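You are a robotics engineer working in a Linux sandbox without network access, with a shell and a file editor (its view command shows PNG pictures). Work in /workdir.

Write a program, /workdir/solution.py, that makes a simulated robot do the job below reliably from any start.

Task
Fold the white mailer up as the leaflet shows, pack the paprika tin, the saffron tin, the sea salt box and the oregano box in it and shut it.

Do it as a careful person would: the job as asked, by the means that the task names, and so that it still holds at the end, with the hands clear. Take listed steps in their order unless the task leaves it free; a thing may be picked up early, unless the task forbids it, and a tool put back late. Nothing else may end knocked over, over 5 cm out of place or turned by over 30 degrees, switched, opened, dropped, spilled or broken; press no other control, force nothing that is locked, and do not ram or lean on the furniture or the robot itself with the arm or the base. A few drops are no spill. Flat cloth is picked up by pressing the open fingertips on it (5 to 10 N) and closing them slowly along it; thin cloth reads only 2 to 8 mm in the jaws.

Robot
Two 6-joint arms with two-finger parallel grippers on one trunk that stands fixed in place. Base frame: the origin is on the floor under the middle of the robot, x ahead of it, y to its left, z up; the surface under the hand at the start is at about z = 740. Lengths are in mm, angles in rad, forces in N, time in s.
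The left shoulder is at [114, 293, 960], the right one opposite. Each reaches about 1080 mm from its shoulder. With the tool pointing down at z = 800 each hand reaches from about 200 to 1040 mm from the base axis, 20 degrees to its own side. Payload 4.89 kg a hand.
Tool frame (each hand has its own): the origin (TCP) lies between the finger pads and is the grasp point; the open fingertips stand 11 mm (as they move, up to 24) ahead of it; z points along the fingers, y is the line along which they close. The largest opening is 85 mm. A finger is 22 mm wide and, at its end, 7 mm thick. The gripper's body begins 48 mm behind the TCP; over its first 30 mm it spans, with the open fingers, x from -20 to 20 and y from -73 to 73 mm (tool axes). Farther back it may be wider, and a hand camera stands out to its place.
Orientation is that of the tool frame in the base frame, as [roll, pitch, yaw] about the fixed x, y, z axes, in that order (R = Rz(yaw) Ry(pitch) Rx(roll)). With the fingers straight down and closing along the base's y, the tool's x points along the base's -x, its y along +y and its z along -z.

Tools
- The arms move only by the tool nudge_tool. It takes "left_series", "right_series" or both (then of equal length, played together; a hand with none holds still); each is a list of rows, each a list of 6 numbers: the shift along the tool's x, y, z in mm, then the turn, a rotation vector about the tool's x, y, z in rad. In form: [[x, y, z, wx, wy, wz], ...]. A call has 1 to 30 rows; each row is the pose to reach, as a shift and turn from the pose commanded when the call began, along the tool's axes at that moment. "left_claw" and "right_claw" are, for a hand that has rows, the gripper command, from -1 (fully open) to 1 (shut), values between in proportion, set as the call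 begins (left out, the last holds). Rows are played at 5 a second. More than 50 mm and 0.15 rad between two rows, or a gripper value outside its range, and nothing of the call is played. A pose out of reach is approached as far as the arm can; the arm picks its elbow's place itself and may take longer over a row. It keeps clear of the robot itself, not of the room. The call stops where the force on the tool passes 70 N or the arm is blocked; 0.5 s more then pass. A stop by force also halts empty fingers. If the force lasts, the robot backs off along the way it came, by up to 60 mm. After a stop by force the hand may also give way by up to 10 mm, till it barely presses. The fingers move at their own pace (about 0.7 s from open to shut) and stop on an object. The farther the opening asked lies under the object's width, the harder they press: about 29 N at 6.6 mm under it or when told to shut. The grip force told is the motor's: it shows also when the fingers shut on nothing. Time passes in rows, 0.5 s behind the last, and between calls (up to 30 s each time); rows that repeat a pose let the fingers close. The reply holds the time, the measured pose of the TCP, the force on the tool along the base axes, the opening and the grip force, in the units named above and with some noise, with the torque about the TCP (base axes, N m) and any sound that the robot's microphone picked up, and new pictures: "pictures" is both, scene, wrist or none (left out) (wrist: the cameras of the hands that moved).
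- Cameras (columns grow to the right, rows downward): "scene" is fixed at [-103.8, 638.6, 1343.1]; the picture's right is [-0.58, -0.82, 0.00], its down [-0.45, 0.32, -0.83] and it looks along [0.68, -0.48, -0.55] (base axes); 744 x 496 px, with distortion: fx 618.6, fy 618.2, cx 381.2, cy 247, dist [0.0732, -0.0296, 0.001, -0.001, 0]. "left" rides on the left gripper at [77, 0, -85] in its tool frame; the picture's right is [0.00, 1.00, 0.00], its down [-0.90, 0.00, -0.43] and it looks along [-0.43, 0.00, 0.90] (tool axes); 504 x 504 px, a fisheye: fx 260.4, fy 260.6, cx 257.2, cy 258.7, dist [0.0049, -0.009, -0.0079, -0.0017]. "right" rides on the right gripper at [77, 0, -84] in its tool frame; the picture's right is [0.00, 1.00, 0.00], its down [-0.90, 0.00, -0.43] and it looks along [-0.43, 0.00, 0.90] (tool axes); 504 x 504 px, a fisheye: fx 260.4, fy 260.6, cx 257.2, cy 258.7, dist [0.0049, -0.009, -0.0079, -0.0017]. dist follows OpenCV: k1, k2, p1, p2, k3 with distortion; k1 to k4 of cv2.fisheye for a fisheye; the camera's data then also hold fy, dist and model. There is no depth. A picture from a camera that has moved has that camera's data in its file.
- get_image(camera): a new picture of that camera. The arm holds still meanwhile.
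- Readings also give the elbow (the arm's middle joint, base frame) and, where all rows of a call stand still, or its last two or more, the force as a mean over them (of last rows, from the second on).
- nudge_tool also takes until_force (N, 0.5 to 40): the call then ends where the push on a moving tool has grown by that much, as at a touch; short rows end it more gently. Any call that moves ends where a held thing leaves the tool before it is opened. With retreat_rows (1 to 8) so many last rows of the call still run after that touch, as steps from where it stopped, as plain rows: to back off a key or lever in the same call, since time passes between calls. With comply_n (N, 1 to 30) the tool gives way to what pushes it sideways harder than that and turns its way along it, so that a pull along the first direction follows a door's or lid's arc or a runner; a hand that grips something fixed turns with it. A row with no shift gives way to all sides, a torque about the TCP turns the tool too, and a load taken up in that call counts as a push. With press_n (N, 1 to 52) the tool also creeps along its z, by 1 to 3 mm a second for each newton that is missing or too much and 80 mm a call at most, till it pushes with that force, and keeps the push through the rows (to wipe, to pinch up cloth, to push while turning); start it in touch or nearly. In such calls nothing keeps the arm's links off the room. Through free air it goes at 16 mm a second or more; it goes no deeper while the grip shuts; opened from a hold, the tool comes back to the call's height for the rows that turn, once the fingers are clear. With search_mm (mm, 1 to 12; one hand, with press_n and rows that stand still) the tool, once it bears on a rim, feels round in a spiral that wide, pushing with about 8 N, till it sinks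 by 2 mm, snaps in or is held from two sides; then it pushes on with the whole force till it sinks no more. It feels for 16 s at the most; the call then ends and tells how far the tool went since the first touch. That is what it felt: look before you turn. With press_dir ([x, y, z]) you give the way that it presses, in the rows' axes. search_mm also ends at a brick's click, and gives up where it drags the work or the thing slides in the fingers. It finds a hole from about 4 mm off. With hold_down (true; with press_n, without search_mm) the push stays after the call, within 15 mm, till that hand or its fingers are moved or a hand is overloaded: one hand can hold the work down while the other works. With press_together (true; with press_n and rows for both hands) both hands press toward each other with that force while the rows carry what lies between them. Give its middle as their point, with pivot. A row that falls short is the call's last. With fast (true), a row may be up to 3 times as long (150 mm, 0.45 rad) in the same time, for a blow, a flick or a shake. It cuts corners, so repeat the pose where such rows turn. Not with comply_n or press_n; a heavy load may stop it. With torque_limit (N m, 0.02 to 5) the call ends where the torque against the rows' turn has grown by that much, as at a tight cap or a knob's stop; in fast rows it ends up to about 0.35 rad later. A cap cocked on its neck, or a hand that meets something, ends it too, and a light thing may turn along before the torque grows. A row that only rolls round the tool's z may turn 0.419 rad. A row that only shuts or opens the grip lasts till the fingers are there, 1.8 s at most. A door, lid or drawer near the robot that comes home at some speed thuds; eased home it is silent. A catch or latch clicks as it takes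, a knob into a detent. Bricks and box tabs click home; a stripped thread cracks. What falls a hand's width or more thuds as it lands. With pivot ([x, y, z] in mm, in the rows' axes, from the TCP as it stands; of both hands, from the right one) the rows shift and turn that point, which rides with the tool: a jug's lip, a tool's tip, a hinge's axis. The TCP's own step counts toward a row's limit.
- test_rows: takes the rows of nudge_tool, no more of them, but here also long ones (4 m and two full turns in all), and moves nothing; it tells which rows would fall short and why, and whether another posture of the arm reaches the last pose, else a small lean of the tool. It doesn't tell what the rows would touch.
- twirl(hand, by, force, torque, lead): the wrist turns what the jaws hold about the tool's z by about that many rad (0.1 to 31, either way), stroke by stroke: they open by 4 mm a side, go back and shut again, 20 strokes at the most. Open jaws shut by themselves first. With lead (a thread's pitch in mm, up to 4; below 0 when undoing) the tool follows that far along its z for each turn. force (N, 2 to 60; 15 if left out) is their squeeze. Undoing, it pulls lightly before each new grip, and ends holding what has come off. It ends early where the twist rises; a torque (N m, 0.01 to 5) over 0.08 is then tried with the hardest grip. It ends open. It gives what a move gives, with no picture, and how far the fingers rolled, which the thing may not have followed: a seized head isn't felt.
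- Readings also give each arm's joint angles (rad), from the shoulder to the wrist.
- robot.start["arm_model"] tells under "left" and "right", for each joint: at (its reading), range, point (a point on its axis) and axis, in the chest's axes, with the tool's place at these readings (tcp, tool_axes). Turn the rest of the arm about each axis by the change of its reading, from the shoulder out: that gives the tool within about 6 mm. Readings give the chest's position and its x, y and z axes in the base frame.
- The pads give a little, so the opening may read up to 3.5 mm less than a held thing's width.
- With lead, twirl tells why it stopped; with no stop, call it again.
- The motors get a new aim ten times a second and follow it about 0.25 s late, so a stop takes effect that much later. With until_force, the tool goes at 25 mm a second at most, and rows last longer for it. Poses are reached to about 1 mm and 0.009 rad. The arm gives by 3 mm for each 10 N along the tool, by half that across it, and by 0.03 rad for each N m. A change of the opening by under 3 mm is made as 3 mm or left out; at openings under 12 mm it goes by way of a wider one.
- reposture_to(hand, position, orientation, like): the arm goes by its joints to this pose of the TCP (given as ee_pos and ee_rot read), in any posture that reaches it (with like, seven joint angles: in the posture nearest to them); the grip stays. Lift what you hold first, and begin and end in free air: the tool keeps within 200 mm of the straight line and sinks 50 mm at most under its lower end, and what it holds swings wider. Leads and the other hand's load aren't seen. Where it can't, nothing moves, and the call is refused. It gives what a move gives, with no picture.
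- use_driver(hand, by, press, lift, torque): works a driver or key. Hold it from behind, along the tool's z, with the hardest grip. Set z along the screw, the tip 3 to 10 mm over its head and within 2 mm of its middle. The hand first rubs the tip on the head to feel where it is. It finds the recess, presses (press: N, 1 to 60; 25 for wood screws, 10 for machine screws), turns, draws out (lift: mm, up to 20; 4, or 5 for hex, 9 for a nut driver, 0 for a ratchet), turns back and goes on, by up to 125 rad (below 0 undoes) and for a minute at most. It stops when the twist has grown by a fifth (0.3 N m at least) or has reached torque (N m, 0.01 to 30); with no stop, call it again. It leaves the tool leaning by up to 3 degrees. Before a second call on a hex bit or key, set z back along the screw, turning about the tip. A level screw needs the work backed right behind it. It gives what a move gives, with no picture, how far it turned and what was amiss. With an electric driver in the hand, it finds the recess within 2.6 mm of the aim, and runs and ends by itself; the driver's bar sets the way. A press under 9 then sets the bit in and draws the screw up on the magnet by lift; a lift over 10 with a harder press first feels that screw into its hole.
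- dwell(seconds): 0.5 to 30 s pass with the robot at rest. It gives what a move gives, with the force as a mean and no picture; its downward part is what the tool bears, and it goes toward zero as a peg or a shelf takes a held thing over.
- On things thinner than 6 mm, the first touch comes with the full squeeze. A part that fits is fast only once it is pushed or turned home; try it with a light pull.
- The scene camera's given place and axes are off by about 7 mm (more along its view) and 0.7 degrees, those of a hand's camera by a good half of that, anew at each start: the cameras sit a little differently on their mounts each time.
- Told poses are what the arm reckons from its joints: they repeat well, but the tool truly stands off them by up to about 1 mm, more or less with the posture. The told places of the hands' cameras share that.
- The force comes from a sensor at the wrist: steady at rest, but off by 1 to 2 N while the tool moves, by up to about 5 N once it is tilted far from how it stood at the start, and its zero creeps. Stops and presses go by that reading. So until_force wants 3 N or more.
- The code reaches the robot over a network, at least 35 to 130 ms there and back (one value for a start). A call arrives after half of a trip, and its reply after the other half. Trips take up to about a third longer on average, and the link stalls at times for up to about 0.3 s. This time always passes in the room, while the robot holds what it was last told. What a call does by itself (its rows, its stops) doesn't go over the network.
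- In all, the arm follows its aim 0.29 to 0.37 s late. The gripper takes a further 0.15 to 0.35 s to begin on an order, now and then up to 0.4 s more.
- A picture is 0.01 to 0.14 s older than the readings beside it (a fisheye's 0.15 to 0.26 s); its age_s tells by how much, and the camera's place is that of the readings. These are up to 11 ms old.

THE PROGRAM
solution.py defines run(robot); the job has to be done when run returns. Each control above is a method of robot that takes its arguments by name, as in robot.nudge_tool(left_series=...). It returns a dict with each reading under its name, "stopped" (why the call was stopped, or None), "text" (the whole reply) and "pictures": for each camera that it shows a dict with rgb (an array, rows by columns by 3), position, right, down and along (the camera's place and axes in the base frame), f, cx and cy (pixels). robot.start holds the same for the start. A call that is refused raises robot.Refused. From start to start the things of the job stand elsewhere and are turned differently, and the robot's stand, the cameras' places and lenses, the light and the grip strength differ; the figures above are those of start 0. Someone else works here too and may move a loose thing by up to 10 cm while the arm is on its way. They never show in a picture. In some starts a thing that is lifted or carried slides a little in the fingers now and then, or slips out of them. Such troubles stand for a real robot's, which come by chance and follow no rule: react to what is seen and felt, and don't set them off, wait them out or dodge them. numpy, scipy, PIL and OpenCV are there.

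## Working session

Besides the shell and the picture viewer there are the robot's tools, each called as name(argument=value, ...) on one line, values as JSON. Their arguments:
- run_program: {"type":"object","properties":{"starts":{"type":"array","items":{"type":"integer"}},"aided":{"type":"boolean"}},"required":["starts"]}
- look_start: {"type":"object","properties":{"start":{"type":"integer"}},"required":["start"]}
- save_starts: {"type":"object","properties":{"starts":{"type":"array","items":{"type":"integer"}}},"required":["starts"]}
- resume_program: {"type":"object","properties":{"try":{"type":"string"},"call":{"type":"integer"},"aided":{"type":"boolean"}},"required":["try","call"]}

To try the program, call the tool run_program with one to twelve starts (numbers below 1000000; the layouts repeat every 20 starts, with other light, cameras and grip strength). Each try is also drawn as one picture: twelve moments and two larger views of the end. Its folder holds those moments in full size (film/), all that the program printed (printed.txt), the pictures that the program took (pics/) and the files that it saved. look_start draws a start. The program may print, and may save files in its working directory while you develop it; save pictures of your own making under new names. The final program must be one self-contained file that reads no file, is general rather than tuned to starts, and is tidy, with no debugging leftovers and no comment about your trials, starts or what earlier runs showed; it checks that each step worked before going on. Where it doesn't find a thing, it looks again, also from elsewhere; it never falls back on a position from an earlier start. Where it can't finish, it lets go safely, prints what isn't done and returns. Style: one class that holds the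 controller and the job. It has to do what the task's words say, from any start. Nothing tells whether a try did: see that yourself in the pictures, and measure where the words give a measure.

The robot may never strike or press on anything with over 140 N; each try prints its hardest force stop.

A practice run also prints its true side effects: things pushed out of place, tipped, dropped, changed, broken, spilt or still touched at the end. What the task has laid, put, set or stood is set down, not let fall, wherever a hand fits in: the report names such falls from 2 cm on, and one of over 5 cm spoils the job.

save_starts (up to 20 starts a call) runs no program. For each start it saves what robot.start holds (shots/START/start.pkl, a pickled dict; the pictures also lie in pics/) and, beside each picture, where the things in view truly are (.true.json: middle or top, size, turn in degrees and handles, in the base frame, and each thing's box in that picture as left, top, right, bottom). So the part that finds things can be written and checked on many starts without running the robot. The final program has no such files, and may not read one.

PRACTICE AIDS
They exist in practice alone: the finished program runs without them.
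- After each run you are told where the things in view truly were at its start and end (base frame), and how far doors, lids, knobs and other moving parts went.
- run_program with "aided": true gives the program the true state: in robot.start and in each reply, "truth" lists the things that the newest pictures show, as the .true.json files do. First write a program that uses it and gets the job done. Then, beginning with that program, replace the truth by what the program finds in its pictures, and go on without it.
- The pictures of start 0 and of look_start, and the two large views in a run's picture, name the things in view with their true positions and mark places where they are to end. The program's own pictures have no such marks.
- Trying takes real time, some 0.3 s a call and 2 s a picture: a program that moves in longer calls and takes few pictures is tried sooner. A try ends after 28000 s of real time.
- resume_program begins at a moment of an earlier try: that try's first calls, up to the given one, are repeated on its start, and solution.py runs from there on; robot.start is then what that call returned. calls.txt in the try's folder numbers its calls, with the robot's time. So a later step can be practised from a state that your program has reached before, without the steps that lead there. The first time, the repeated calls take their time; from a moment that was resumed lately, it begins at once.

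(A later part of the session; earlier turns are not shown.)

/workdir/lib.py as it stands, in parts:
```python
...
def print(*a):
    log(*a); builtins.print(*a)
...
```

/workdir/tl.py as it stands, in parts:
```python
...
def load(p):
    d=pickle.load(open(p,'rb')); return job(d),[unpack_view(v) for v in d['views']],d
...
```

```bash
cd /workdir && cat src/h_work.py src/z_dev.py; cat mk2.sh; cat v/ed.py; cat reach.py
```

```text
    # ------------------------------------------------------------------ the job

    def pack_all(self):
        for name in THINGS:
            self.pack(name)

    def retire(self):
        """Sets down what is held, lets go of the mailer and lifts both hands clear."""
        for hand in HANDS:
            try:
                self.take_measured(hand)
                if hand == self.laden:
                    self.set_down(hand, self.opening(hand), self.pose(hand)[0][2])
                self.grip(hand, min(85, self.opening(hand) + 12))
                self.release(hand, max(10, 220 - self.pose(hand)[0][2]))
            except Trouble as trouble:
                print(f'The {NAME[hand]} hand could not be lifted clear: {trouble}.')

    def work(self):
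        jobs = [('finding the blank', self.survey), ('making room', self.make_room),
                ('the front wall', self.fold_front), ('the back wall', self.fold_back),
                ('the ears and side strips', self.fold_sides), ('locking the side walls', self.lock_sides),
                ('packing', self.pack_all), ('shutting the lid', self.shut)]
        for number, (_, job) in enumerate(jobs):
            try:
                job()
            except Trouble as trouble:
                print(f'Stopped: {trouble}. Not done: {", ".join(name for name, _ in jobs[number:])}.')
                self.retire()
                return
        print('The mailer is folded, packed and shut.')

import pickle, time, traceback
SH={'left inner wall':('inner',-1),'left wall top':('top',-1),'left outer wall':('outer',-1),'right inner wall':('inner',1),'right wall top':('top',1),'right outer wall':('outer',1),'front wall':'front','back wall':'back','lid':'lid','tuck flap':'flap','left front ear':('front ear',-1),'right front ear':('front ear',1),'left back ear':('back ear',-1),'right back ear':('back ear',1),'left lid wing':('wing',-1),'right lid wing':('wing',1)}
def short(n): return {'front':'F','back':'B','lid':'lid','flap':'T','floor':'fl'}[n] if isinstance(n,str) else 'LR'[n[1]>0]+{'inner':'i','top':'t','outer':'o','front ear':'Fe','back ear':'Be','wing':'w'}[n[0]]
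class Spy:
    def __init__(s,robot): s.r=robot; s.start=robot.start; s.Refused=robot.Refused; s.T={}; s.n=0; s.fresh={}; s.note(robot.start)
    def note(s,rep):
        t=rep.get('truth')
        if t:
            for x in (t['things'] if isinstance(t,dict) else t): s.T[x['name']]=x; s.fresh[x['name']]=x
        return rep
    def __getattr__(s,k):
        def f(**kw):
            s.n+=1
            if k=='nudge_tool': s.fresh={}
            return s.note(getattr(s.r,k)(**kw))
        return f
    def angles(s): return {SH[n[13:]]:x['now'] for n,x in s.fresh.items() if n[13:] in SH}
    def box(s):
        b=s.fresh.get('white mailer')
        if not b: return None
        A=[(0,0)];Q=[b['centre'][:2]]; ang=s.angles(); pl=fold(ang)
        for n,k in SH.items():
            if k not in ang: continue
            par,p,_,_=PANELS[k]; p=vec(*p,1.35)
            if k[0][-3:]=='ear': p[1]=78.4*(1 if k[0][0]=='b' else -1)
            if k[0]=='wing': p[1]=152
            q=par
            while q in ang: q=PANELS[q][0]
            if q!='floor': continue
            A.append((pl[par][0]@p+pl[par][1])[:2]); Q.append(s.fresh['white mailer '+n]['pivot'][:2])
        A=np.array(A,float);Q=np.array(Q,float); Q=np.c_[-Q[:,1],Q[:,0]]; a=A-A.mean(0); c=Q-Q.mean(0); y0=b['yaw']+90
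        H=a.T@c+1e4*np.array([[cos(y0),sin(y0)],[0,0]]); y=np.degrees(np.arctan2(H[0,1]-H[1,0],H[0,0]+H[1,1]))
        return np.r_[Q.mean(0)-turn(UP,y)[:2,:2]@A.mean(0),y]
def pack_view(v): return {k:(x.astype(np.uint8) if k=='rgb' else x) for k,x in v.items() if k!='light'}
def unpack_view(v):
    v=dict(v); v['rgb']=v['rgb'].astype(np.float32); v['light']=cv2.GaussianBlur(v['rgb']@PALE,(0,0),.6); return v
import os,builtins
def log(*a):
    with open('log.txt','a') as f: builtins.print(*a,file=f)
def print(*a):
    log(*a); builtins.print(*a)
class DevJob(MailerJob):
    trace=(); peek=()
    def __init__(s,robot):
        super().__init__(Spy(robot)); s.k=0; s.t0=time.time(); s.last=''
    STATE=('mount','white','box','angles','loose','things','packed','on_table','to_leaflet','width','tcp','tool')
    def state(s): return pickle.loads(pickle.dumps({k:getattr(s,k) for k in s.STATE}))
    def mark(s,tag):
        log(f'== {tag} call {s.robot.n} t={s.reply["time_s"]:.0f} real={time.time()-s.t0:.0f}'); builtins.print(f'={tag}:{s.robot.n}',end=' '); pickle.dump(dict(s.state(),n=s.robot.n),open(f'state_{tag}.pkl','wb'))
    def restore(s,blob):
        import zlib,base64
        d=pickle.loads(zlib.decompress(base64.b64decode(blob))); s.robot.n=d.pop('n'); s.__dict__.update(d); return s
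    def who(s): return '/'.join(f.name for f in traceback.extract_stack()[:-2] if f.name in MailerJob.__dict__ and f.name not in('look','move','measure','work'))[-28:]
    def measure(s,views,scans=None,cases=()):
        st=s.state(); ok=super().measure(views,scans,cases); A=s.robot.angles(); b=s.robot.box(); s.k+=1
        pickle.dump(dict(st,on_table=None,to_leaflet=None,views=[pack_view(v) for v in views],scans=scans,cases=cases,A=A,tb=b,who=s.who()),open(f'm{s.robot.n:03d}.pkl','wb'))
        o=f'{s.robot.n} {s.who()} q={s.agreement(views):.2f} box={s.box[0]:.0f},{s.box[1]:.0f},{s.box[2]:.0f}'
        if b is not None and max(abs(s.box-b)*[1,1,2])>1.2: o+=' ERR'+str(np.round(s.box-b,1))
        new={}
        for n in PANELS:
            if n in s.loose or n in A and abs(A[n]-s.angles[n])>3:
                new[n]=round(s.angles[n]); bad=n in A and abs(A[n]-s.angles[n])>3
                if bad or abs(new[n]-getattr(s,'old',{}).get(n,0))>2: o+=f' {short(n)}={new[n]}'+(f'({A[n]:.0f})' if bad else '')
        s.old=new
        loud=not ok or s.agreement(views)<.65 or b is not None and max(abs(s.box-b)*[1,1,2])>2.6 or any(abs(A[n]-s.angles[n])>(5 if n in (scans or {}) or n=='lid' else 14) for n in A)
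        (print if loud else log)(o); return ok
    def pick(s,hand,name,*a,**k):
        r=super().pick(hand,name,*a,**k); (log if r else print)(s.robot.n,s.who(),'pick',name,r,np.round(s.things[name]),round(s.opening(hand),1)); return r
    def map_table(s,views):
        pickle.dump(dict(views=[pack_view(v) for v in views],T=s.robot.T,box=s.box,mount=s.mount,white=s.white),open('survey.pkl','wb')); super().map_table(views)
    def spot(s,views,around=None,level=0.0):
        r=super().spot(views,around,level)
        pickle.dump(dict(views=[pack_view(v) for v in views],around=around,level=level,T=s.robot.fresh,box=s.box,mount=s.mount,white=s.white,angles=s.angles),open(f's{s.robot.n:03d}.pkl','wb')); return r
    def slide(s,path):
        super().slide(path); log(s.robot.n,'slide',np.round(path[0]),np.round(path[-1]),'moved' if s.box is path[-1] else 'ABORTED')
    def lies_packed(s,hand,name):
        r=super().lies_packed(hand,name); t=s.robot.fresh.get(name); (log if r else print)(s.robot.n,'packed',name,r,np.round(from_table(s.box,(*s.things[name][:2],0))[:2]),round(s.things[name][2]-s.box[2]),t and (np.round(from_table(s.box,s.from_base(t['centre'],True))),round(t['yaw']))); return r
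    def play(s,ways,*a,**k):
        r=super().play(ways,*a,**k); stop=s.reply['stopped']
        if stop and 'as much as was asked' not in stop: (log if 'roll_side' in s.who() and 'held thing' in stop else print)(s.robot.n,s.who(),'STOP',stop[:100])
        for l in s.reply['text'].split('\n'):
            if l.startswith('heard') or 'short' in l: (log if 'click' in l else print)(s.robot.n,s.who(),l[:150])
        if any(w in s.who() for w in s.trace):
            if s.peek: s.robot.get_image(camera=NAME[list(ways)[0]])
            print('  ',s.robot.n,s.who()[-14:],*[f"{NAME[h][0]} {','.join(f'{x:.1f}' for x in s.tip(h))} F {','.join(f'{x:.1f}' for x in s.force(h))} w{s.opening(h):.0f}" for h in ways],*[f'{short(n)}={v:.0f}' for n,v in s.robot.angles().items() if short(n) in s.peek])
        for h in ways:
            e=np.linalg.norm(s.measured(h)[0]-s.tcp[h]); f=s.force(h)
            if (e>7 and 'release' not in s.who()) or np.linalg.norm(f)>(48 if 'press_n' in k else 26): print(s.robot.n,s.who(),'OFF',NAME[h],round(e,1),np.round(s.tip(h)),np.round(f))
        return r
    def stages(s,first=None,last=None):
        S=[('survey',s.survey),('room',s.make_room),('front',s.fold_front),('back',s.fold_back),('sides',s.fold_sides),('lock',s.lock_sides),('pack',s.pack_all),('shut',s.shut)]
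        N=[n for n,_ in S]
        try:
            for n,f in S[N.index(first or N[0]):N.index(last or N[-1])+1]:
                f(); s.mark(n)
        except Exception as e:
            print('FAILED',s.robot.n,traceback.format_exc()[-500:] if not isinstance(e,Trouble) else e)
            for c in ('scene','left','right'): s.robot.get_image(camera=c)
            print({short(k):round(v) for k,v in s.robot.angles().items()}); s.retire()
#!/bin/bash
cd /workdir; cat src/[a-y]_*.py src/z_dev.py > lib.py; cat lib.py - > solution.py
def sub(p,a,b,n=1):
    s=open(p).read(); assert a in s,(p,a); open(p,'w').write(s.replace(a,b) if n==0 else s.replace(a,b,n))
def between(p,a,b,new):
    s=open(p).read(); i=s.index(a); k=s.index(b,i) if b else len(s); open(p,'w').write(s[:i]+new+s[k:])
A='src/a_head.py'; B='src/b_move.py'; C='src/c_see.py'; D='src/d_survey.py'; E='src/e_things.py'; F='src/f_fold.py'; G='src/g_shut.py'; H='src/h_work.py'; Z='src/z_dev.py'
"""offline IK over all motion primitives"""
import sys,builtins
from tl import *
st=pickle.load(open('shots/0/start.pkl','rb')); AM=st['arm_model']; CH=np.array(st['chest position'])
class Arm:
    def __init__(s,side):
        m=AM[side]; J=[j for j in m['joints'] if j['range'][1]-j['range'][0]>.01]; s.J=J
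        s.at=np.array([j['at'] for j in J]); s.lo,s.hi=np.array([j['range'] for j in J]).T; s.tcp=np.array(m['tcp']); s.R=np.array(m['tool_axes']).T; s.q=s.at.copy()
    def fk(s,q):
        R=np.eye(3); t=np.zeros(3); ax=[];pt=[]
        for j,d in zip(s.J,q-s.at):
            a=np.array(j['axis']); p=np.array(j['point']); ax.append(R@a); pt.append(R@p+t); r=turn(a/np.linalg.norm(a),np.degrees(d)); t=t+R@(p-r@p); R=R@r
        return R@s.tcp+t+CH,R@s.R,np.array(ax),np.array(pt)+CH
    def ik(s,p,R):
        p=vec(p[1],-p[0],p[2]+740); R=turn(UP,-90)@R
        for _ in range(12):
            P,Q,ax,pt=s.fk(s.q); e=np.r_[p-P,200*Rotation.from_matrix(R@Q.T).as_rotvec()]
            if np.linalg.norm(e)<.3: break
            Jm=np.c_[np.cross(ax,P-pt),200*ax].T; s.q=np.clip(s.q+np.clip(Jm.T@np.linalg.solve(Jm@Jm.T+25*np.eye(6),e),-.3,.3),s.lo,s.hi)
        return np.linalg.norm(e)
class Fake(MailerJob):
    def __init__(s,box):
        class R: start=st
        super().__init__(R); s.box=vec(*box); s.arm={h:Arm(NAME[h]) for h in HANDS}; s.res={}
        s.robot=s; s.Refused=KeyError; s.cmd={h:(s.tcp[h],s.tool[h]) for h in HANDS}
    def nudge_tool(s,**k):
        who=[f.name for f in traceback.extract_stack() if f.name in MailerJob.__dict__ and f.name not in('move','play','shift','grip','press','lower','release')][-1:]
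        for h in HANDS:
            p0,r0=s.cmd[h]
            for row in k.get(NAME[h]+'_series',[]):
                s.cmd[h]=p0+r0@row[:3],r0@Rotation.from_rotvec(row[3:]).as_matrix(); a=s.arm[h]; e=a.ik(*s.cmd[h]); key=(who or ['-'])[0]+NAME[h][0]
                o=s.res.setdefault(key,[0,9,9,9,0]); m=np.minimum(a.q-a.lo,a.hi-a.q); s.res[key]=[max(o[0],e),min(o[1],a.q[2]),min(o[2],m.min()),min(o[3],abs(np.sin(a.q[4]))),m.argmin() if m.min()<o[2] else o[4]]
        return dict(st,stopped=None,text='heard: click')
    def measured(s,h): return s.cmd[h] if hasattr(s,'cmd') else super().measured(h)
    def opening(s,h): return s.width.get(h,85)
    def force(s,h): return np.zeros(3)
    def lower(s,h,d,*a,**k): s.shift(h,-UP*d*.5); return True
    def snap(s,h): return None
    def measure(s,*a,**k): return True
    def hold(s,h,p,t,f): s.move(h,[(vec(*p[:2],z),t) for z in (120,70,p[2])],0); s.look([-h])
    def nudge_box(s,*a): pass
def go(box):
    j=Fake(box); j.overview(260,480,0); j.pin_blank(); j.fold_front(); j.fold_back(); j.fold_sides(); j.lock_sides(); j.angles['lid']=-30
    j.fold_wings(); j.fold_flap(); j.tuck(); j.look(HANDS)
    builtins.print(box,{k:(round(v[0]),round(v[1],2),round(v[2],2),int(v[4]),round(v[3],2)) for k,v in j.res.items() if v[0]>2 or v[1]<.45 or v[2]<.2 or v[3]<.15})
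if __name__=='__main__':
    for b in eval(sys.argv[1]): go(b)
```

```bash
cd /workdir && cat src/c_see.py src/d_survey.py
```

```text
    # ------------------------------------------------------------------ cameras

    def snap(self, hand):
        """A picture from a hand's camera, with what is needed to measure in it."""
        picture = self.robot.get_image(camera=NAME[hand])['pictures'][NAME[hand]]
        rgb = np.asarray(picture['rgb'], np.float32)
        view = {
            'hand': hand, 'rgb': rgb, 'light': cv2.GaussianBlur(rgb @ PALE, (0, 0), 0.6),
            'position': self.from_base(picture['position'], True),
            'axes': np.column_stack([self.from_base(picture[k]) for k in ('right', 'down', 'along')]),
            'f': vec(picture['f'], picture.get('fy', picture['f'])), 'centre': vec(picture['cx'], picture['cy']),
            'dist': vec(*picture.get('dist', [0] * 4)),
        }
        view['clear'] = self.clear_pixels(view)
        return view

    def camera(self, view):
        mount = self.mount[view['hand']]
        return view['position'] + view['axes'] @ mount[3:], view['axes'] @ Rotation.from_rotvec(mount[:3]).as_matrix()

    def project(self, view, points):
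        position, rot = self.camera(view)
        local = (points - position) @ rot
        radius = np.hypot(local[..., 0], local[..., 1]) + 1e-9
        angle = np.arctan2(radius, local[..., 2])
        scale = angle * np.polyval(np.r_[view['dist'][::-1], 1], np.minimum(angle, 1.2) ** 2) / radius
        return view['centre'] + view['f'] * local[..., :2] * scale[..., None]

    def clear_pixels(self, view):
        """Marks the pixels inside the lens's circle that no gripper covers."""
        rows, columns = view['light'].shape
        clear = np.zeros((rows, columns), np.uint8)
        cv2.circle(clear, (columns // 2, rows // 2), rows // 2 - 10, 1, -1)
        position = self.camera(view)[0]
        for hand in HANDS:
            tcp, tool = self.measured(hand)
            balls = list(zip(*hand_balls(tcp + tool[:, 2] * finger_reach(self.opening(hand)), tool, self.opening(hand))))
            for middle, radius in balls[:13] if hand == view['hand'] else balls:
                size = view['f'][0] * np.arcsin(min(1, radius / np.linalg.norm(middle - position)))
                cv2.circle(clear, tuple(int(k) for k in self.project(view, middle)), int(size * 1.05) + 3, 0, -1)
        return clear

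    @staticmethod
    def sample(image, pixels):
        return map_coordinates(image, [pixels[..., 1], pixels[..., 0]], order=1)

    def from_above(self, view, grid, height):
        """The picture laid on a level grid, and where it is clear."""
        pixels = self.project(view, np.dstack([grid, np.full(grid.shape[:2], height)])).astype(np.float32)
        return cv2.remap(view['rgb'], pixels, None, cv2.INTER_LINEAR), cv2.remap(view['clear'], pixels, None, cv2.INTER_NEAREST) > 0

    @staticmethod
    def aim(target, distance, bearing, slant):
        """The pose from which a hand's camera sees the target beside the fingers. Bearing 0 is from the front."""
        tool = turn(UP, bearing) @ down(0, 0, 8 - slant)
        camera = vec(*target) + distance * turn(UP, bearing) @ vec(0, -sin(slant), cos(slant))
        return camera + tool @ (-77, 0, 109), tool

    # ------------------------------------------------------------------ measuring the mailer

    @staticmethod
    def first_hit(placed, origin, rays):
        """For each ray: the number of the panel that it meets first (-1 for none), and how white that face should look."""
        nearest, seen, whiteness = np.full(len(rays), np.inf), np.full(len(rays), -1), np.zeros(len(rays))
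        for number, ((rot, shift), (normals, offsets, white)) in enumerate(zip(placed.values(), PLANES)):
            rate = rays @ rot @ normals.T + 1e-12
            reach = (offsets - normals @ ((origin - shift) @ rot)) / rate
            entries = np.where(rate < 0, reach, -np.inf)
            entry = entries.max(1)
            hit = (entry > 0) & (entry < np.where(rate > 0, reach, np.inf).min(1)) & (entry < nearest)
            lit = np.where(normals @ rot[2] > 0.2, 1, 0.25)
            nearest[hit], seen[hit], whiteness[hit] = entry[hit], number, (white * lit)[entries[hit].argmax(1)]
        return seen, whiteness

    def rims(self, view, box, angles):
        """Points where this view should show white board against a cut edge or the table.

        Gives their panels' numbers, their places in the flat blank, their pixels, the way to the dark side and their weights.
        """
        numbers, flat = np.tile(RIM_PANEL, 2), np.vstack([RIM_POINT, RIM_POINT + UP * CARD])
        points = place_rims(angles, numbers, flat)
        along = place_rims(angles, numbers, flat + np.tile(RIM_ALONG, (2, 1))) - points
        pixels = self.project(view, to_table(box, points))
        keep = self.sample(view['clear'], pixels) > 0
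        numbers, flat, points, along, pixels = (x[keep] for x in (numbers, flat, points, along, pixels))
        placed, origin = fold(angles), from_table(box, self.camera(view)[0])
        rays = unit(points - origin)
        across = unit(np.cross(rays, along)) / view['f'][0]
        seen, whiteness = map(np.array, zip(*(self.first_hit(placed, origin, rays + k * across) for k in (-1.5, -0.5, 0.5, 1.5))))
        white = whiteness > 0
        keep = (white[0] == white[1]) & (white[1] != white[2]) & (white[2] == white[3]) & (seen[1:3] == numbers).any(0)
        normal = unit(self.project(view, to_table(box, points + along * 0.1)) - pixels)[:, ::-1] * (1, -1)
        beside = self.project(view, to_table(box, origin + (rays + across) * 100)) - pixels
        normal *= (np.sign((normal * beside).sum(1)) * np.where(white[0], 1, -1))[:, None]
        return numbers[keep], flat[keep], pixels[keep], normal[keep], whiteness.max(0)[keep]

    def find_edges(self, view, pixels, normal, reach):
        """The best step from light to dark along each normal: its offset in pixels, and whether there is one."""
        offsets = np.arange(-reach - 0.75, reach + 0.8, 0.25)
        light = self.sample(view['light'], pixels[:, None] + normal[:, None] * offsets[:, None])
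        fall = (light[:, :-6] - light[:, 6:]) / (self.white[view['hand']] @ PALE)
        offsets = offsets[3:-3]
        peaks = np.zeros_like(fall)
        peaks[:, 1:-1] = fall[:, 1:-1] * ((fall[:, 1:-1] >= fall[:, :-2]) & (fall[:, 1:-1] >= fall[:, 2:]))
        best = (peaks * (1 - 0.5 * (offsets / reach) ** 2)).argmax(1)
        return offsets[best], peaks[np.arange(len(best)), best] > 0.06

    def fit(self, views, free=(), reaches=(8, 5, 3, 2), calibrate=False):
        """Fits the box pose, the free creases and, if asked, the cameras' mounts to the edges in the views."""
        free = list(free)
        start = np.r_[self.box, [self.angles[n] for n in free]]
        spread = np.r_[10, 10, 5, [10] * len(free)]
        if calibrate:
            start = np.r_[start, np.zeros(12)]
            spread = np.r_[spread, [0.006, 0.006, 0.006, 3, 3, 3] * 2]

        def adopt(x):
            x = start + x * spread
            self.box = x[:3]
            self.angles.update(zip(free, x[3:]))
            if calibrate:
                self.mount = {LEFT: x[-12:-6], RIGHT: x[-6:]}

        def misses(x):
            adopt(x)
            result = [x]
            for view, numbers, flat, target, normal in matches:
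                points = to_table(self.box, place_rims(self.angles, numbers, flat))
                result.append(((self.project(view, points) - target) * normal).sum(1))
            return np.concatenate(result)

        x, bounds = np.zeros(len(start)), np.full(len(start), np.inf)
        bounds[3:3 + len(free)] = 1.2
        if calibrate:
            x[-12:] = np.r_[self.mount[LEFT], self.mount[RIGHT]] / spread[-12:]
        for reach in reaches:
            matches = []
            for view in views:
                numbers, flat, pixels, normal, _ = self.rims(view, self.box, self.angles)
                offset, found = self.find_edges(view, pixels, normal, reach)
                target = pixels + normal * offset[:, None]
                matches.append((view, numbers[found], flat[found], target[found], normal[found]))
            x = least_squares(misses, x, bounds=(-bounds, bounds), loss='cauchy', f_scale=reach / 3, max_nfev=15, xtol=1e-4).x
            adopt(x)

    def support(self, views, angles, slack):
        """How many rim points lie on an edge in the views, and the weight of those that do not."""
        hits = misses = 0
        for view in views:
            _, _, pixels, normal, weight = self.rims(view, self.box, angles)
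            offset, found = self.find_edges(view, pixels, normal, slack + 1)
            found &= abs(offset) <= slack
            hits, misses = hits + found.sum(), misses + weight[~found].sum()
        return hits, misses

    def agreement(self, views):
        hits, misses = self.support(views, self.angles, 1.0)
        return hits / max(hits + misses, 60)

    def choose(self, views, cases):
        """Adopts the case (crease: angle) that the views bear out best."""
        self.angles.update(max(cases, key=lambda case: np.subtract(*self.support(views, {**self.angles, **case}, 2.0))))

    def search_box(self, views, radius, swing):
        """Moves the box pose to where its rims have the most contrast, for a mailer that has been pushed."""
        shifts = np.arange(-radius, radius + 1, 5.0)
        shifts = np.stack(np.meshgrid(shifts, shifts, [0.0]), -1).reshape(-1, 1, 3)
        spins = np.arange(-swing, swing + 1, 4.0)
        contrast = np.zeros((len(spins), len(shifts)))
        for view in views:
            numbers, flat, _, normal, _ = (x[::3] for x in self.rims(view, self.box, self.angles))
            light = np.minimum(view['light'] / (self.white[view['hand']] @ PALE), 0.55)
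            for i, spin in enumerate(spins):
                pixels = self.project(view, to_table(self.box + UP * spin, place_rims(self.angles, numbers, flat)) + shifts)
                step = self.sample(light, pixels - 3.5 * normal) - self.sample(light, pixels + 3.5 * normal)
                contrast[i] += (step * self.sample(view['clear'], pixels)).sum(1)
        i, k = np.unravel_index(contrast.argmax(), contrast.shape)
        self.box = self.box + shifts[k, 0] + UP * spins[i]

    def measure(self, views, scans=None, cases=()):
        """Measures the mailer and tells whether it was seen.

        Cases are shapes that it may have instead of the expected one; scans (crease: range) name creases that may be anywhere.
        """
        box, angles, results = self.box, self.angles, []
        free = [name for name in PANELS if name in self.loose]
        for radius, swing in ((0, 0), (30, 12), (110, 32)):
            self.box, self.angles = box.copy(), dict(angles)
            if radius:
                self.search_box(views, radius, swing)
            if cases:
                self.choose(views, [{}, *cases])
            if scans:
                self.fit(views, [name for name in free if name not in scans], (6, 3))
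                for name, (low, high) in scans.items():
                    self.choose(views, [{}] + [{name: a} for a in range(low, high + 1, 4)])
            self.fit(views, free)
            results.append((self.agreement(views), self.box, self.angles))
            if results[-1][0] > 0.7:
                break
        quality, self.box, self.angles = max(results, key=lambda result: result[0])
        if quality < 0.52:
            self.box, self.angles = box, angles
        return quality >= 0.52

    def look(self, hands, expect=None, scans=None, cases=()):
        """Takes the hands to where they see the whole mailer, and measures it; from elsewhere too, if that fails."""
        self.angles.update(expect or {})
        self.loose.update(scans or {})
        for distance, bearing, slant in ((300, 65, 40), (380, 45, 35), (380, 90, 45)):
            self.play({s: self.aim((*self.box[:2], 20), distance, s * bearing, slant) for s in hands}, 0, TABLE, rest=3)
            if self.measure([self.snap(s) for s in HANDS], scans, cases):
                return
        raise Trouble('the mailer was lost from sight')

    def glance(self, hand):
        """Measures the mailer anew if a hand that stands by sees that it has been moved."""
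        box = self.box
        moved = not self.measure([self.snap(hand)]) or abs(self.box - box).max() > 5
        if moved:
            self.look([hand])
        else:
            self.box = box

    def stand_by(self, hand):
        """Takes a hand out of the other one's way, with its camera on the mailer."""
        self.move(hand, self.aim((*self.box[:2], 20), 420, hand * 75, 48), 0, frame=TABLE, rest=2)

    def find_flat_blank(self, views):
        """Matches the flat blank's outline, at every turn, against the views laid on the table."""
        layers = []
        for view in views:
            rgb, clear = self.from_above(view, MAP, CARD)
            layers.append(np.where(clear, np.clip(rgb[..., 2] / np.percentile(rgb[clear, 2], 97) * 4 - 2.2, -1, 1), np.nan))
        seen = ~np.isnan(layers).all(0)
        white = np.zeros(seen.shape, np.float32)
        white[seen] = np.nanmedian(np.array(layers)[:, seen], 0)
        half, best = 72, (0.0, None)
        white = cv2.copyMakeBorder(white, *[half] * 4, cv2.BORDER_CONSTANT, value=0)
        for spin in range(-180, 180, 3):
            shape = self.blank_mask(vec(0, 0, spin), -half * MAP_STEP, (2 * half + 1,) * 2)
            ring = cv2.dilate(shape, np.ones((11, 11))) - shape
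            score = cv2.matchTemplate(white, (shape / shape.sum() - ring / ring.sum()).astype(np.float32), cv2.TM_CCORR) / 2
            if score.max() > best[0]:
                best = score.max(), vec(*MAP[np.unravel_index(score.argmax(), score.shape)], spin)
        return best[1] if best[0] > 0.45 else None

    @staticmethod
    def blank_mask(box, corner=MAP[0, 0], shape=MAP.shape[:2]):
        mask = np.zeros(shape, np.uint8)
        for _, _, _, outline in PANELS.values():
            cells = (to_table(box, np.c_[outline, np.zeros(len(outline))])[:, :2] - corner) / MAP_STEP
            cv2.fillConvexPoly(mask, np.round(cells[:, ::-1] * 16).astype(np.int32), 1, shift=4)
        return mask

    # ------------------------------------------------------------------ survey

    def overview(self, u, v, lean):
        """Both cameras' views of the table from high above."""
        self.play({s: (vec(s * u, v, 300), down(0, 0, lean)) for s in HANDS}, 0, frame=TABLE, rest=3)
        return [self.snap(s) for s in HANDS]

    def survey(self):
        """Finds the blank, and calibrates the cameras on its outline."""
        views = self.overview(260, 640, -25) + self.overview(260, 480, 0)
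        box = self.find_flat_blank(views)
        for place in ((120, 600, 0), (420, 600, 0)):
            if box is None:
                views += self.overview(*place)
                box = self.find_flat_blank(views)
        if box is None:
            raise Trouble('the blank was not found')
        self.box = box
        middle = to_table(box, BALANCE)
        for distance, bearing, slant, aside in ((330, 15, 25, 130), (340, 50, 38, 20), (270, 95, 15, 130), (330, 90, 45, 0)):
            self.play({s: self.aim(middle + (s * aside, 0, 0), distance, s * bearing, slant) for s in HANDS}, frame=TABLE, rest=3)
            views += [self.snap(s) for s in HANDS]
        for s in HANDS:
            shots = [self.from_above(view, MAP, CARD) for view in views if view['hand'] == s]
            self.white[s] = np.median(np.vstack([rgb[clear & (self.blank_mask(box) > 0)] for rgb, clear in shots]), 0)
        self.fit(views, reaches=(12, 8, 5, 3, 2), calibrate=True)
        if self.agreement(views) < 0.75:
            raise Trouble('the cameras could not be calibrated on the blank')
        self.map_table(views)
        self.things = self.spot(views)

    def map_table(self, views):
        """Maps the table top by its wood's colour, and the leaflet as the large white thing on it."""
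        layers = []
        for view in views:
            rgb, clear = self.from_above(view, MAP, 0)
            position = self.camera(view)[0]
            clear &= np.linalg.norm(MAP - position[:2], axis=-1) < 2 * position[2]
            layers.append(np.ma.masked_array(rgb / self.white[view['hand']], ~np.dstack([clear] * 3)))
        usual, darkest = np.ma.median(np.ma.stack(layers), 0).filled(0), np.ma.stack(layers).min(0).filled(0)
        to_blank = distance_to(self.blank_mask(self.box) > 0)
        redness = (usual[..., 0] - usual[..., 1]) / (usual[..., 0] + usual[..., 1] + 1e-6)
        beside = (to_blank > 10) & (to_blank < 50)
        wood = (abs(redness / np.median(redness[beside]) - 1.1) < 0.45) & (usual[..., 0] > 0.55 * np.median(usual[beside, 0]))
        wood = cv2.morphologyEx(wood.astype(np.uint8), cv2.MORPH_OPEN, np.ones((3, 3)))
        wide = np.vstack([hull for hull in blobs(wood) if cv2.contourArea(hull) > 1000])
        table = cv2.fillConvexPoly(np.zeros_like(wood), cv2.convexHull(wide), 1) > 0
        self.on_table = distance_to(~np.pad(table[1:-1, 1:-1], 1))
        white = table & (darkest[..., 2] > 0.45) & (to_blank > 6)
        leaflet = np.zeros_like(wood)
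        for hull in blobs(cv2.morphologyEx(white.astype(np.uint8), cv2.MORPH_CLOSE, np.ones((3, 3)))):
            if cv2.contourArea(hull) > 400:
                cv2.fillConvexPoly(leaflet, hull, 1)
        self.to_leaflet = distance_to(leaflet > 0)

    # ------------------------------------------------------------------ the four things

    def colours(self, view, grid, height):
        """For each thing, where the view shows its colour. Glare adds white, which these differences leave out."""
        rgb, clear = self.from_above(view, grid, height)
        r, g, b = np.moveaxis(rgb / self.white[view['hand']], -1, 0)
        masks = {
            'paprika tin': (r - g) - 2 * abs(g - b) > 0.1 + 0.12 * g,
            'saffron tin': (g - b - 0.8 * abs(r - g) > 0.1) & (r > g),
            'sea salt box': b - np.maximum(r, g) > 0.04 + 0.06 * b,
            'oregano box': np.minimum(g - r, g - b) > 0.03 + 0.04 * g,
        }
        return {name: mask & clear for name, mask in masks.items()}

    def spot(self, views, around=None, level=0.0):
        """The things that lie at this level: their footprints are what their outlines at top and bottom share."""
        if around is None:
            step, corner, shape = 2.0, MAP[0, 0], np.array(MAP.shape[:2]) * 2
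        else:
            step, corner, shape = 1.0, around[:2] - 150, (300, 300)
        grid = corner + step * np.moveaxis(np.indices(shape), 0, -1)
        joiner = cv2.getStructuringElement(cv2.MORPH_ELLIPSE, (int(9 / step) | 1,) * 2)
        best = {}
        for view in views:
            bottom, top = self.colours(view, grid, level), self.colours(view, grid, level + 18)
            for name, (length, width, *_) in THINGS.items():
                shared = np.ones(shape, bool)
                for mask in (bottom[name], top[name]):
                    filled = np.zeros(shape, np.uint8)
                    for hull in blobs(cv2.morphologyEx(mask.astype(np.uint8), cv2.MORPH_CLOSE, joiner))[:4]:
                        cv2.fillConvexPoly(filled, hull, 1)
                    shared &= filled > 0
                for hull in blobs(shared)[:4]:
                    a, b, c, _ = cv2.boxPoints(cv2.minAreaRect(hull))[:, ::-1] * step + corner
                    short, long = sorted((b - a, c - b), key=np.linalg.norm)
                    misfit = np.hypot(np.linalg.norm(long) - length, np.linalg.norm(short) - width)
                    misfit += np.linalg.norm(self.camera(view)[0][:2] - (a + c) / 2) / 80
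                    if misfit < best.get(name, (14,))[0] and self.on_table[cell((a + c) / 2)] > 0:
                        best[name] = misfit, np.r_[(a + c) / 2, wrap(np.degrees(np.arctan2(-long[0], long[1])), 180)]
        return {name: place for name, (_, place) in best.items()}
```

```bash
cd /workdir && cat src/e_things.py; cat tl.py; python3 -c "
import pickle
st=pickle.load(open('shots/0/start.pkl','rb')); print(st['arm_model'])"
```

```text
    def find(self, name):
        """Looks over the whole table for a thing that is not where it was last seen."""
        for place in ((260, 540, 0), (400, 440, 0), (260, 680, -10), (110, 480, 0)):
            found = self.spot(self.overview(*place))
            self.things.update({k: v for k, v in found.items() if k not in self.packed})
            if name in found:
                return
        raise Trouble(f'the {name} was not found')

    def inspect(self, hand, name, tip, tool, level=0.0):
        """Where a thing lies below this pose in the table frame, or None. Further views get round glare."""
        for offset in ((0, 0, 0), (30, 25, -50), (30, -25, -50)):
            self.move(hand, (tip + tool @ offset, tool), 75, frame=TABLE, rest=3)
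            seen = self.spot([self.snap(hand)], tip, level).get(name)
            if seen is not None:
                return seen
        return None

    def hand_for(self, name):
        return RIGHT if self.things[name][0] > self.box[0] else LEFT

    def hand_fits(self, tip, tool, width):
        """Whether a hand at this pose in the table frame is clear of the leaflet and of the mailer's raised panels."""
        middles, radii = hand_balls(tip, tool, width)
        rims = to_table(self.box, place_rims(self.angles, RIM_PANEL, RIM_POINT))
        gaps = np.linalg.norm(rims[rims[:, 2] > 10, None] - middles, axis=-1) - radii
        return (gaps > 0).all() and (self.to_leaflet[cell(middles)] + 0.4 * middles[:, 2] > radii).all()

    def free_grip(self, name, lengthwise=True):
        """A spin, the side between the fingers and an opening that leave all else alone, or None."""
        place = self.things[name]
        length, width = THINGS[name][:2]
        others = [(other, THINGS[k][1::-1]) for k, other in self.things.items() if k != name and k not in self.packed]
        grips = [(wrap(place[2] + a), length if a % 180 else width) for a in range(0, 360, 90 if lengthwise else 180)]
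        grips = [(spin, side) for spin, side in grips if abs(spin) < 115]
        for spin, side in sorted(grips, key=lambda grip: abs(grip[0]) + 100 * (grip[1] == length)):
            for opening in (side + 18, side + 9):
                if (all(self.hand_fits(vec(*place[:2], z), down(spin), opening) for z in (GRIP_HEIGHT, 62, 120))
                        and not any(overlap((*place[:2], spin), (opening + 32, 27), *other) for other in others)):
                    return spin, side, opening
        return None

    def pick(self, hand, name, lengthwise=True):
        """Looks at a thing from just above it, takes it and lifts it clear of the others. Tells whether it holds it."""
        for _ in range(4):
            place, grip = self.things[name], self.free_grip(name, lengthwise)
            if grip is None:
                return False
            spin, side, opening = grip
            tip, tool = self.pose(hand, TABLE)
            if np.linalg.norm(tip[:2] - place[:2]) > 40:
                self.move(hand, [(vec(*tip[:2], max(tip[2], 190)), tool), (vec(*place[:2], 190), down(spin))], frame=TABLE, rest=0)
            seen = self.inspect(hand, name, vec(*place[:2], 62), down(spin))
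            if seen is None:
                self.move(hand, (vec(*place[:2], 230), down(spin)), frame=TABLE)
                self.find(name)
                return False
            self.things[name] = seen
            if np.linalg.norm(seen[:2] - place[:2]) < 10 and abs(wrap(seen[2] - place[2], 180)) < 12:
                break
        else:
            return False
        tool = down(spin + wrap(seen[2] - place[2], 180))
        self.move(hand, (vec(*seen[:2], 45), tool), opening, frame=TABLE, rest=3)
        if not self.move(hand, (vec(*seen[:2], GRIP_HEIGHT), tool), frame=TABLE, step=5, until_force=10):
            self.grip(hand, side - 8, rest=5)
            self.laden = hand
            if abs(self.opening(hand) - side + 1.5) < 4 and self.carry(hand, [(vec(*seen[:2], GRIP_HEIGHT + 25), tool)], TABLE, 8):
                return True
        self.let_go(hand, opening)
        return False

    def carry(self, hand, way, frame=None, step=22):
        """Tells whether the thing is still in the fingers at the end of the way."""
        before = self.opening(hand)
        return not self.move(hand, way, frame=frame, step=step, carrying=True) and self.opening(hand) > before - 3

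    def set_down(self, hand, side, depth):
        """Lowers the thing till it rests, and lets go of it."""
        self.shift(hand, -UP * depth, step=2.5, until_force=4, carrying=True)
        self.let_go(hand, side + 6)

    def let_go(self, hand, opening):
        self.grip(hand, opening)
        self.laden = None
        tip, tool = self.pose(hand)
        self.move(hand, (vec(*tip[:2], max(tip[2], 75)), tool), step=15)

    def park(self, name, keep_out):
        """Sets a thing down at the nearest free place outside the mapped area."""
        hand = self.hand_for(name)
        self.stand_by(-hand)
        if not self.pick(hand, name):
            return
        free = (distance_to(keep_out) > 48) & (self.on_table > 60) & (self.to_leaflet > 90)
        free &= (hand * MAP[..., 0] > 100) & (abs(MAP[..., 0]) < 540) & (MAP[..., 1] > 300) & (MAP[..., 1] < 800)
        for other, place in self.things.items():
            if other != name and other not in self.packed:
                free &= np.linalg.norm(MAP - place[:2], axis=-1) > 105
        here = self.things[name][:2]
        goal = MAP[free][np.linalg.norm(MAP[free] - here, axis=-1).argmin()] if free.any() else here
        side = self.width[hand] + 8
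        spin = 0 if side == THINGS[name][1] else hand * 90
        if self.carry(hand, [(vec(*goal, GRIP_HEIGHT + z), down(spin)) for z in (25, 10)], TABLE):
            self.things[name] = vec(*goal, 0)
            self.set_down(hand, side, 16)
        else:
            self.let_go(hand, side + 6)
            self.find(name)

    # ------------------------------------------------------------------ making room

    def clearance(self, box):
        """How far the flat blank at this pose is from the leaflet."""
        return self.to_leaflet[cell(to_table(box, RIM_POINT))].min()

    def work_place(self):
        """Square before the robot, clear of the leaflet, with table under the fingers at the front wall's edge."""
        def merit(v):
            box = vec(0, v, 0)
            return min(self.clearance(box), self.on_table[cell(to_table(box, (0, -105, 0)))], 26) - abs(v - 520) / 100
        return vec(0, max(np.arange(340, 700, MAP_STEP), key=merit), 0)

    def plan_slide(self, goal):
        """Poses that lead the blank to the goal, drawn back from the leaflet where it would swing into it."""
        start, end = to_table(self.box, BALANCE), to_table(goal, BALANCE)
        count = int(max(np.linalg.norm(end - start) / 15, abs(self.box[2]) / 5)) + 2
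        path = []
        for k in np.linspace(0, 1, count + 1)[1:]:
            spin = self.box[2] * (1 - k)
            box = np.r_[(start + (end - start) * k - turn(UP, spin) @ BALANCE)[:2], spin]
            while self.clearance(box) < min(18, self.clearance(goal)):
                box[1] -= 2
            path.append(box)
        return [self.box] + path

    @staticmethod
    def in_nook(corner, spin, gap):
        """The pose of jaws, open by 80, with one finger's pad and side in an inside corner and the other over the board."""
        inward = -np.sign(corner)
        along = abs(turn(UP, spin)[:, 0]).round() * inward
        return corner + along * (40 - gap) - (inward - along) * (11 + gap), turn(np.cross(along, UP), 3.5) @ down(spin)

    def cage(self, path):
        """For each hand, the poses that close a finger in on an inside corner of the blank and keep it there along this path."""
        middle, stages = path[len(path) // 2], [(path[0], 3.0)] + [(box, 0.8) for box in path]

        def ways(corners):
            poses = {}
            for s, corner in zip(HANDS, sorted(corners, key=lambda corner: to_table(middle, corner)[0])):
                poses[s] = []
                for box, gap in stages:
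                    tip, tool = self.in_nook(corner, 90 * round((s * 20 - middle[2]) / 90), gap)
                    poses[s].append((to_table(box, tip), turn(UP, box[2]) @ tool))
            return poses

        def merit(corners):
            way, places = ways(corners), np.array([to_table(box, corners) for box in path])
            apart = min(right[0][0] - left[0][0] for left, right in zip(way[LEFT], way[RIGHT]))
            fits = all(self.hand_fits(*pose, 80) for pose in way[LEFT] + way[RIGHT])
            return fits * 100 + min(35, self.on_table[cell(places)].min()) + apart / 20
        return ways(max(NOOKS, key=merit))

    def slide(self, path):
        """Cages the blank between two fingers that skim the table, and leads it along the path."""
        ways, skimming, level = self.cage(path), 2.9, {}
        for z in (120, 30, 10):
            self.play({s: (ways[s][0][0] + UP * z, ways[s][0][1]) for s in HANDS}, 80, TABLE, rest=2)
        for s in HANDS:
            level[s] = self.pose(s)[0][2] - 0.5 if self.lower(s, 11, force=3, step=0.7) else skimming + 0.7
            self.shift(s, UP * (level[s] - self.pose(s)[0][2]))
        if max(level.values()) < skimming + 1:              # else a finger stands on the blank
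            ways = {s: [(tip + UP * level[s], tool) for tip, tool in ways[s]] for s in HANDS}
            self.play(ways, frame=TABLE, step=5, until_force=10)
            self.box = path[-1]
        self.play({s: (self.pose(s)[0] + UP * 50, self.pose(s)[1]) for s in HANDS}, step=10)

    @staticmethod
    def around_tray(box):
        """The part of the table where the open mailer would be in a hand's way."""
        return patch(np.r_[to_table(box, (0, 70, 0))[:2], box[2]], 215, 150)

    def work_area(self, path):
        """The part of the table that the blank sweeps on this path, and that the hands need for folding at its end."""
        swept = np.any([self.blank_mask(box) for box in path], 0)
        fingers = np.zeros_like(swept)
        for box in path[1:]:
            fingers[cell(to_table(box, NOOKS))] = True
        final = distance_to(self.blank_mask(path[-1]) > 0) < 40
        return (distance_to(swept) < 16) | (distance_to(fingers) < 46) | final | patch(path[-1], 305, 50) | self.around_tray(path[-1])

    def review(self):
        """Looks from above at the flat blank and the things around it."""
        views = self.overview(250, self.box[1] + 70, 0)
        self.things.update(self.spot(views))
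        if not self.measure(views):
            box = self.find_flat_blank(views)
            self.box = self.box if box is None else box
            self.look(HANDS)

    def pin_blank(self):
        """Holds the blank down for the first fold, unless it has been moved meanwhile."""
        box = self.box
        self.stand_by(RIGHT)
        self.hold(LEFT, (-5, 14, 6), down(0, -20, 20), 40)
        if abs(self.box - box).max() < 8:
            return True
        self.release(LEFT)
        return False

    def make_room(self):
        """Moves the things out of the way, slides the blank to the work place and holds it down there."""
        goal = self.work_place()
        for attempt in range(12):
            for name in THINGS:
                if name not in self.things:
                    self.find(name)
            placed = (abs(self.box - goal) < vec(20, 6, 3) * (1 if attempt < 6 else 2)).all()
            path = [self.box] if placed else self.plan_slide(goal)
            area = self.work_area(path)
            in_the_way = [name for name, place in self.things.items()
                          if (patch(place, THINGS[name][1] / 2, THINGS[name][0] / 2) & area).any()]
            if in_the_way:
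                for name in sorted(in_the_way, key=lambda name: -abs(self.things[name][0])):
                    self.park(name, area)
            elif not placed:
                strokes = int(abs(self.box[2]) / 76) + 1
                self.slide(path[:(len(path) - 1) // strokes + 1])
            elif self.pin_blank():
                return
            self.review()
        raise Trouble('the blank could not be brought to a clear place')

from lib import *
import glob,warnings
warnings.simplefilter('ignore')
def job(d):
    j=MailerJob.__new__(MailerJob); j.box=d['box'].copy(); j.mount=dict(d['mount']); j.white=d['white']; j.angles=dict(d.get('angles',FLAT)); j.things={}; return j
def load(p):
    d=pickle.load(open(p,'rb')); return job(d),[unpack_view(v) for v in d['views']],d
def top(a): return np.ascontiguousarray(np.swapaxes(a,0,1)[::-1])
{'left': {'at': [-0.39968, -0.16424, 0.0, 2.09736, 1.93348, 1.57045, -0.39846], 'range': [[-2.96706, 2.96706], [-1.65806, 1.95477], [0.0, 0.0], [0.03491, 2.86234], [-1.15192, 4.76475], [-2.96706, 2.96706], [-3.05433, 3.05433]], 'point': [[60.0, 420.0, 0.0], [113.7, 292.9, 0.0], [113.7, 292.9, 0.0], [-1.3, 386.5, 419.3], [336.4, 529.1, 280.3], [385.8, 412.2, 280.3], [477.9, 451.0, 180.4]], 'axis': [[0.0, 0.0, -1.0], [-0.3891, 0.9212, 0.0], [0.0, 0.0, 0.0], [-0.3891, 0.9212, 0.0], [0.3891, -0.9212, 0.0], [0.9212, 0.3891, 0.0003], [-0.0004, 0.0001, 1.0]], 'slides': [False, False, False, False, False, False, False], 'tcp': [478.0, 451.0, 38.3], 'tool_axes': [[-1.0, -0.0013, -0.0004], [-0.0013, 1.0, -0.0001], [0.0004, -0.0001, -1.0]]}, 'right': {'at': [0.46042, 0.32323, 0.0, 1.36293, 1.68704, 1.57062, 0.45972], 'range': [[-2.96706, 2.96706], [-1.65806, 1.95477], [0.0, 0.0], [0.03491, 2.86234], [-1.15192, 4.76475], [-2.96706, 2.96706],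 [-3.05433, 3.05433]], 'point': [[60.0, -420.0, 0.0], [-1.3, -296.4, 0.0], [-1.3, -296.4, 0.0], [177.8, -353.8, 403.0], [526.7, -180.8, 357.9], [470.3, -67.0, 357.9], [559.9, -22.5, 258.0]], 'axis': [[0.0, 0.0, 1.0], [-0.4443, 0.8959, 0.0], [0.0, 0.0, 0.0], [-0.4443, 0.8959, 0.0], [0.4443, -0.8959, 0.0], [-0.8959, -0.4443, -0.0009], [0.0008, 0.0005, -1.0]], 'slides': [False, False, False, False, False, False, False], 'tcp': [560.1, -22.4, 115.9], 'tool_axes': [[-1.0, -0.0007, -0.0008], [-0.0007, 1.0, 0.0005], [0.0008, 0.0005, -1.0]]}}
```

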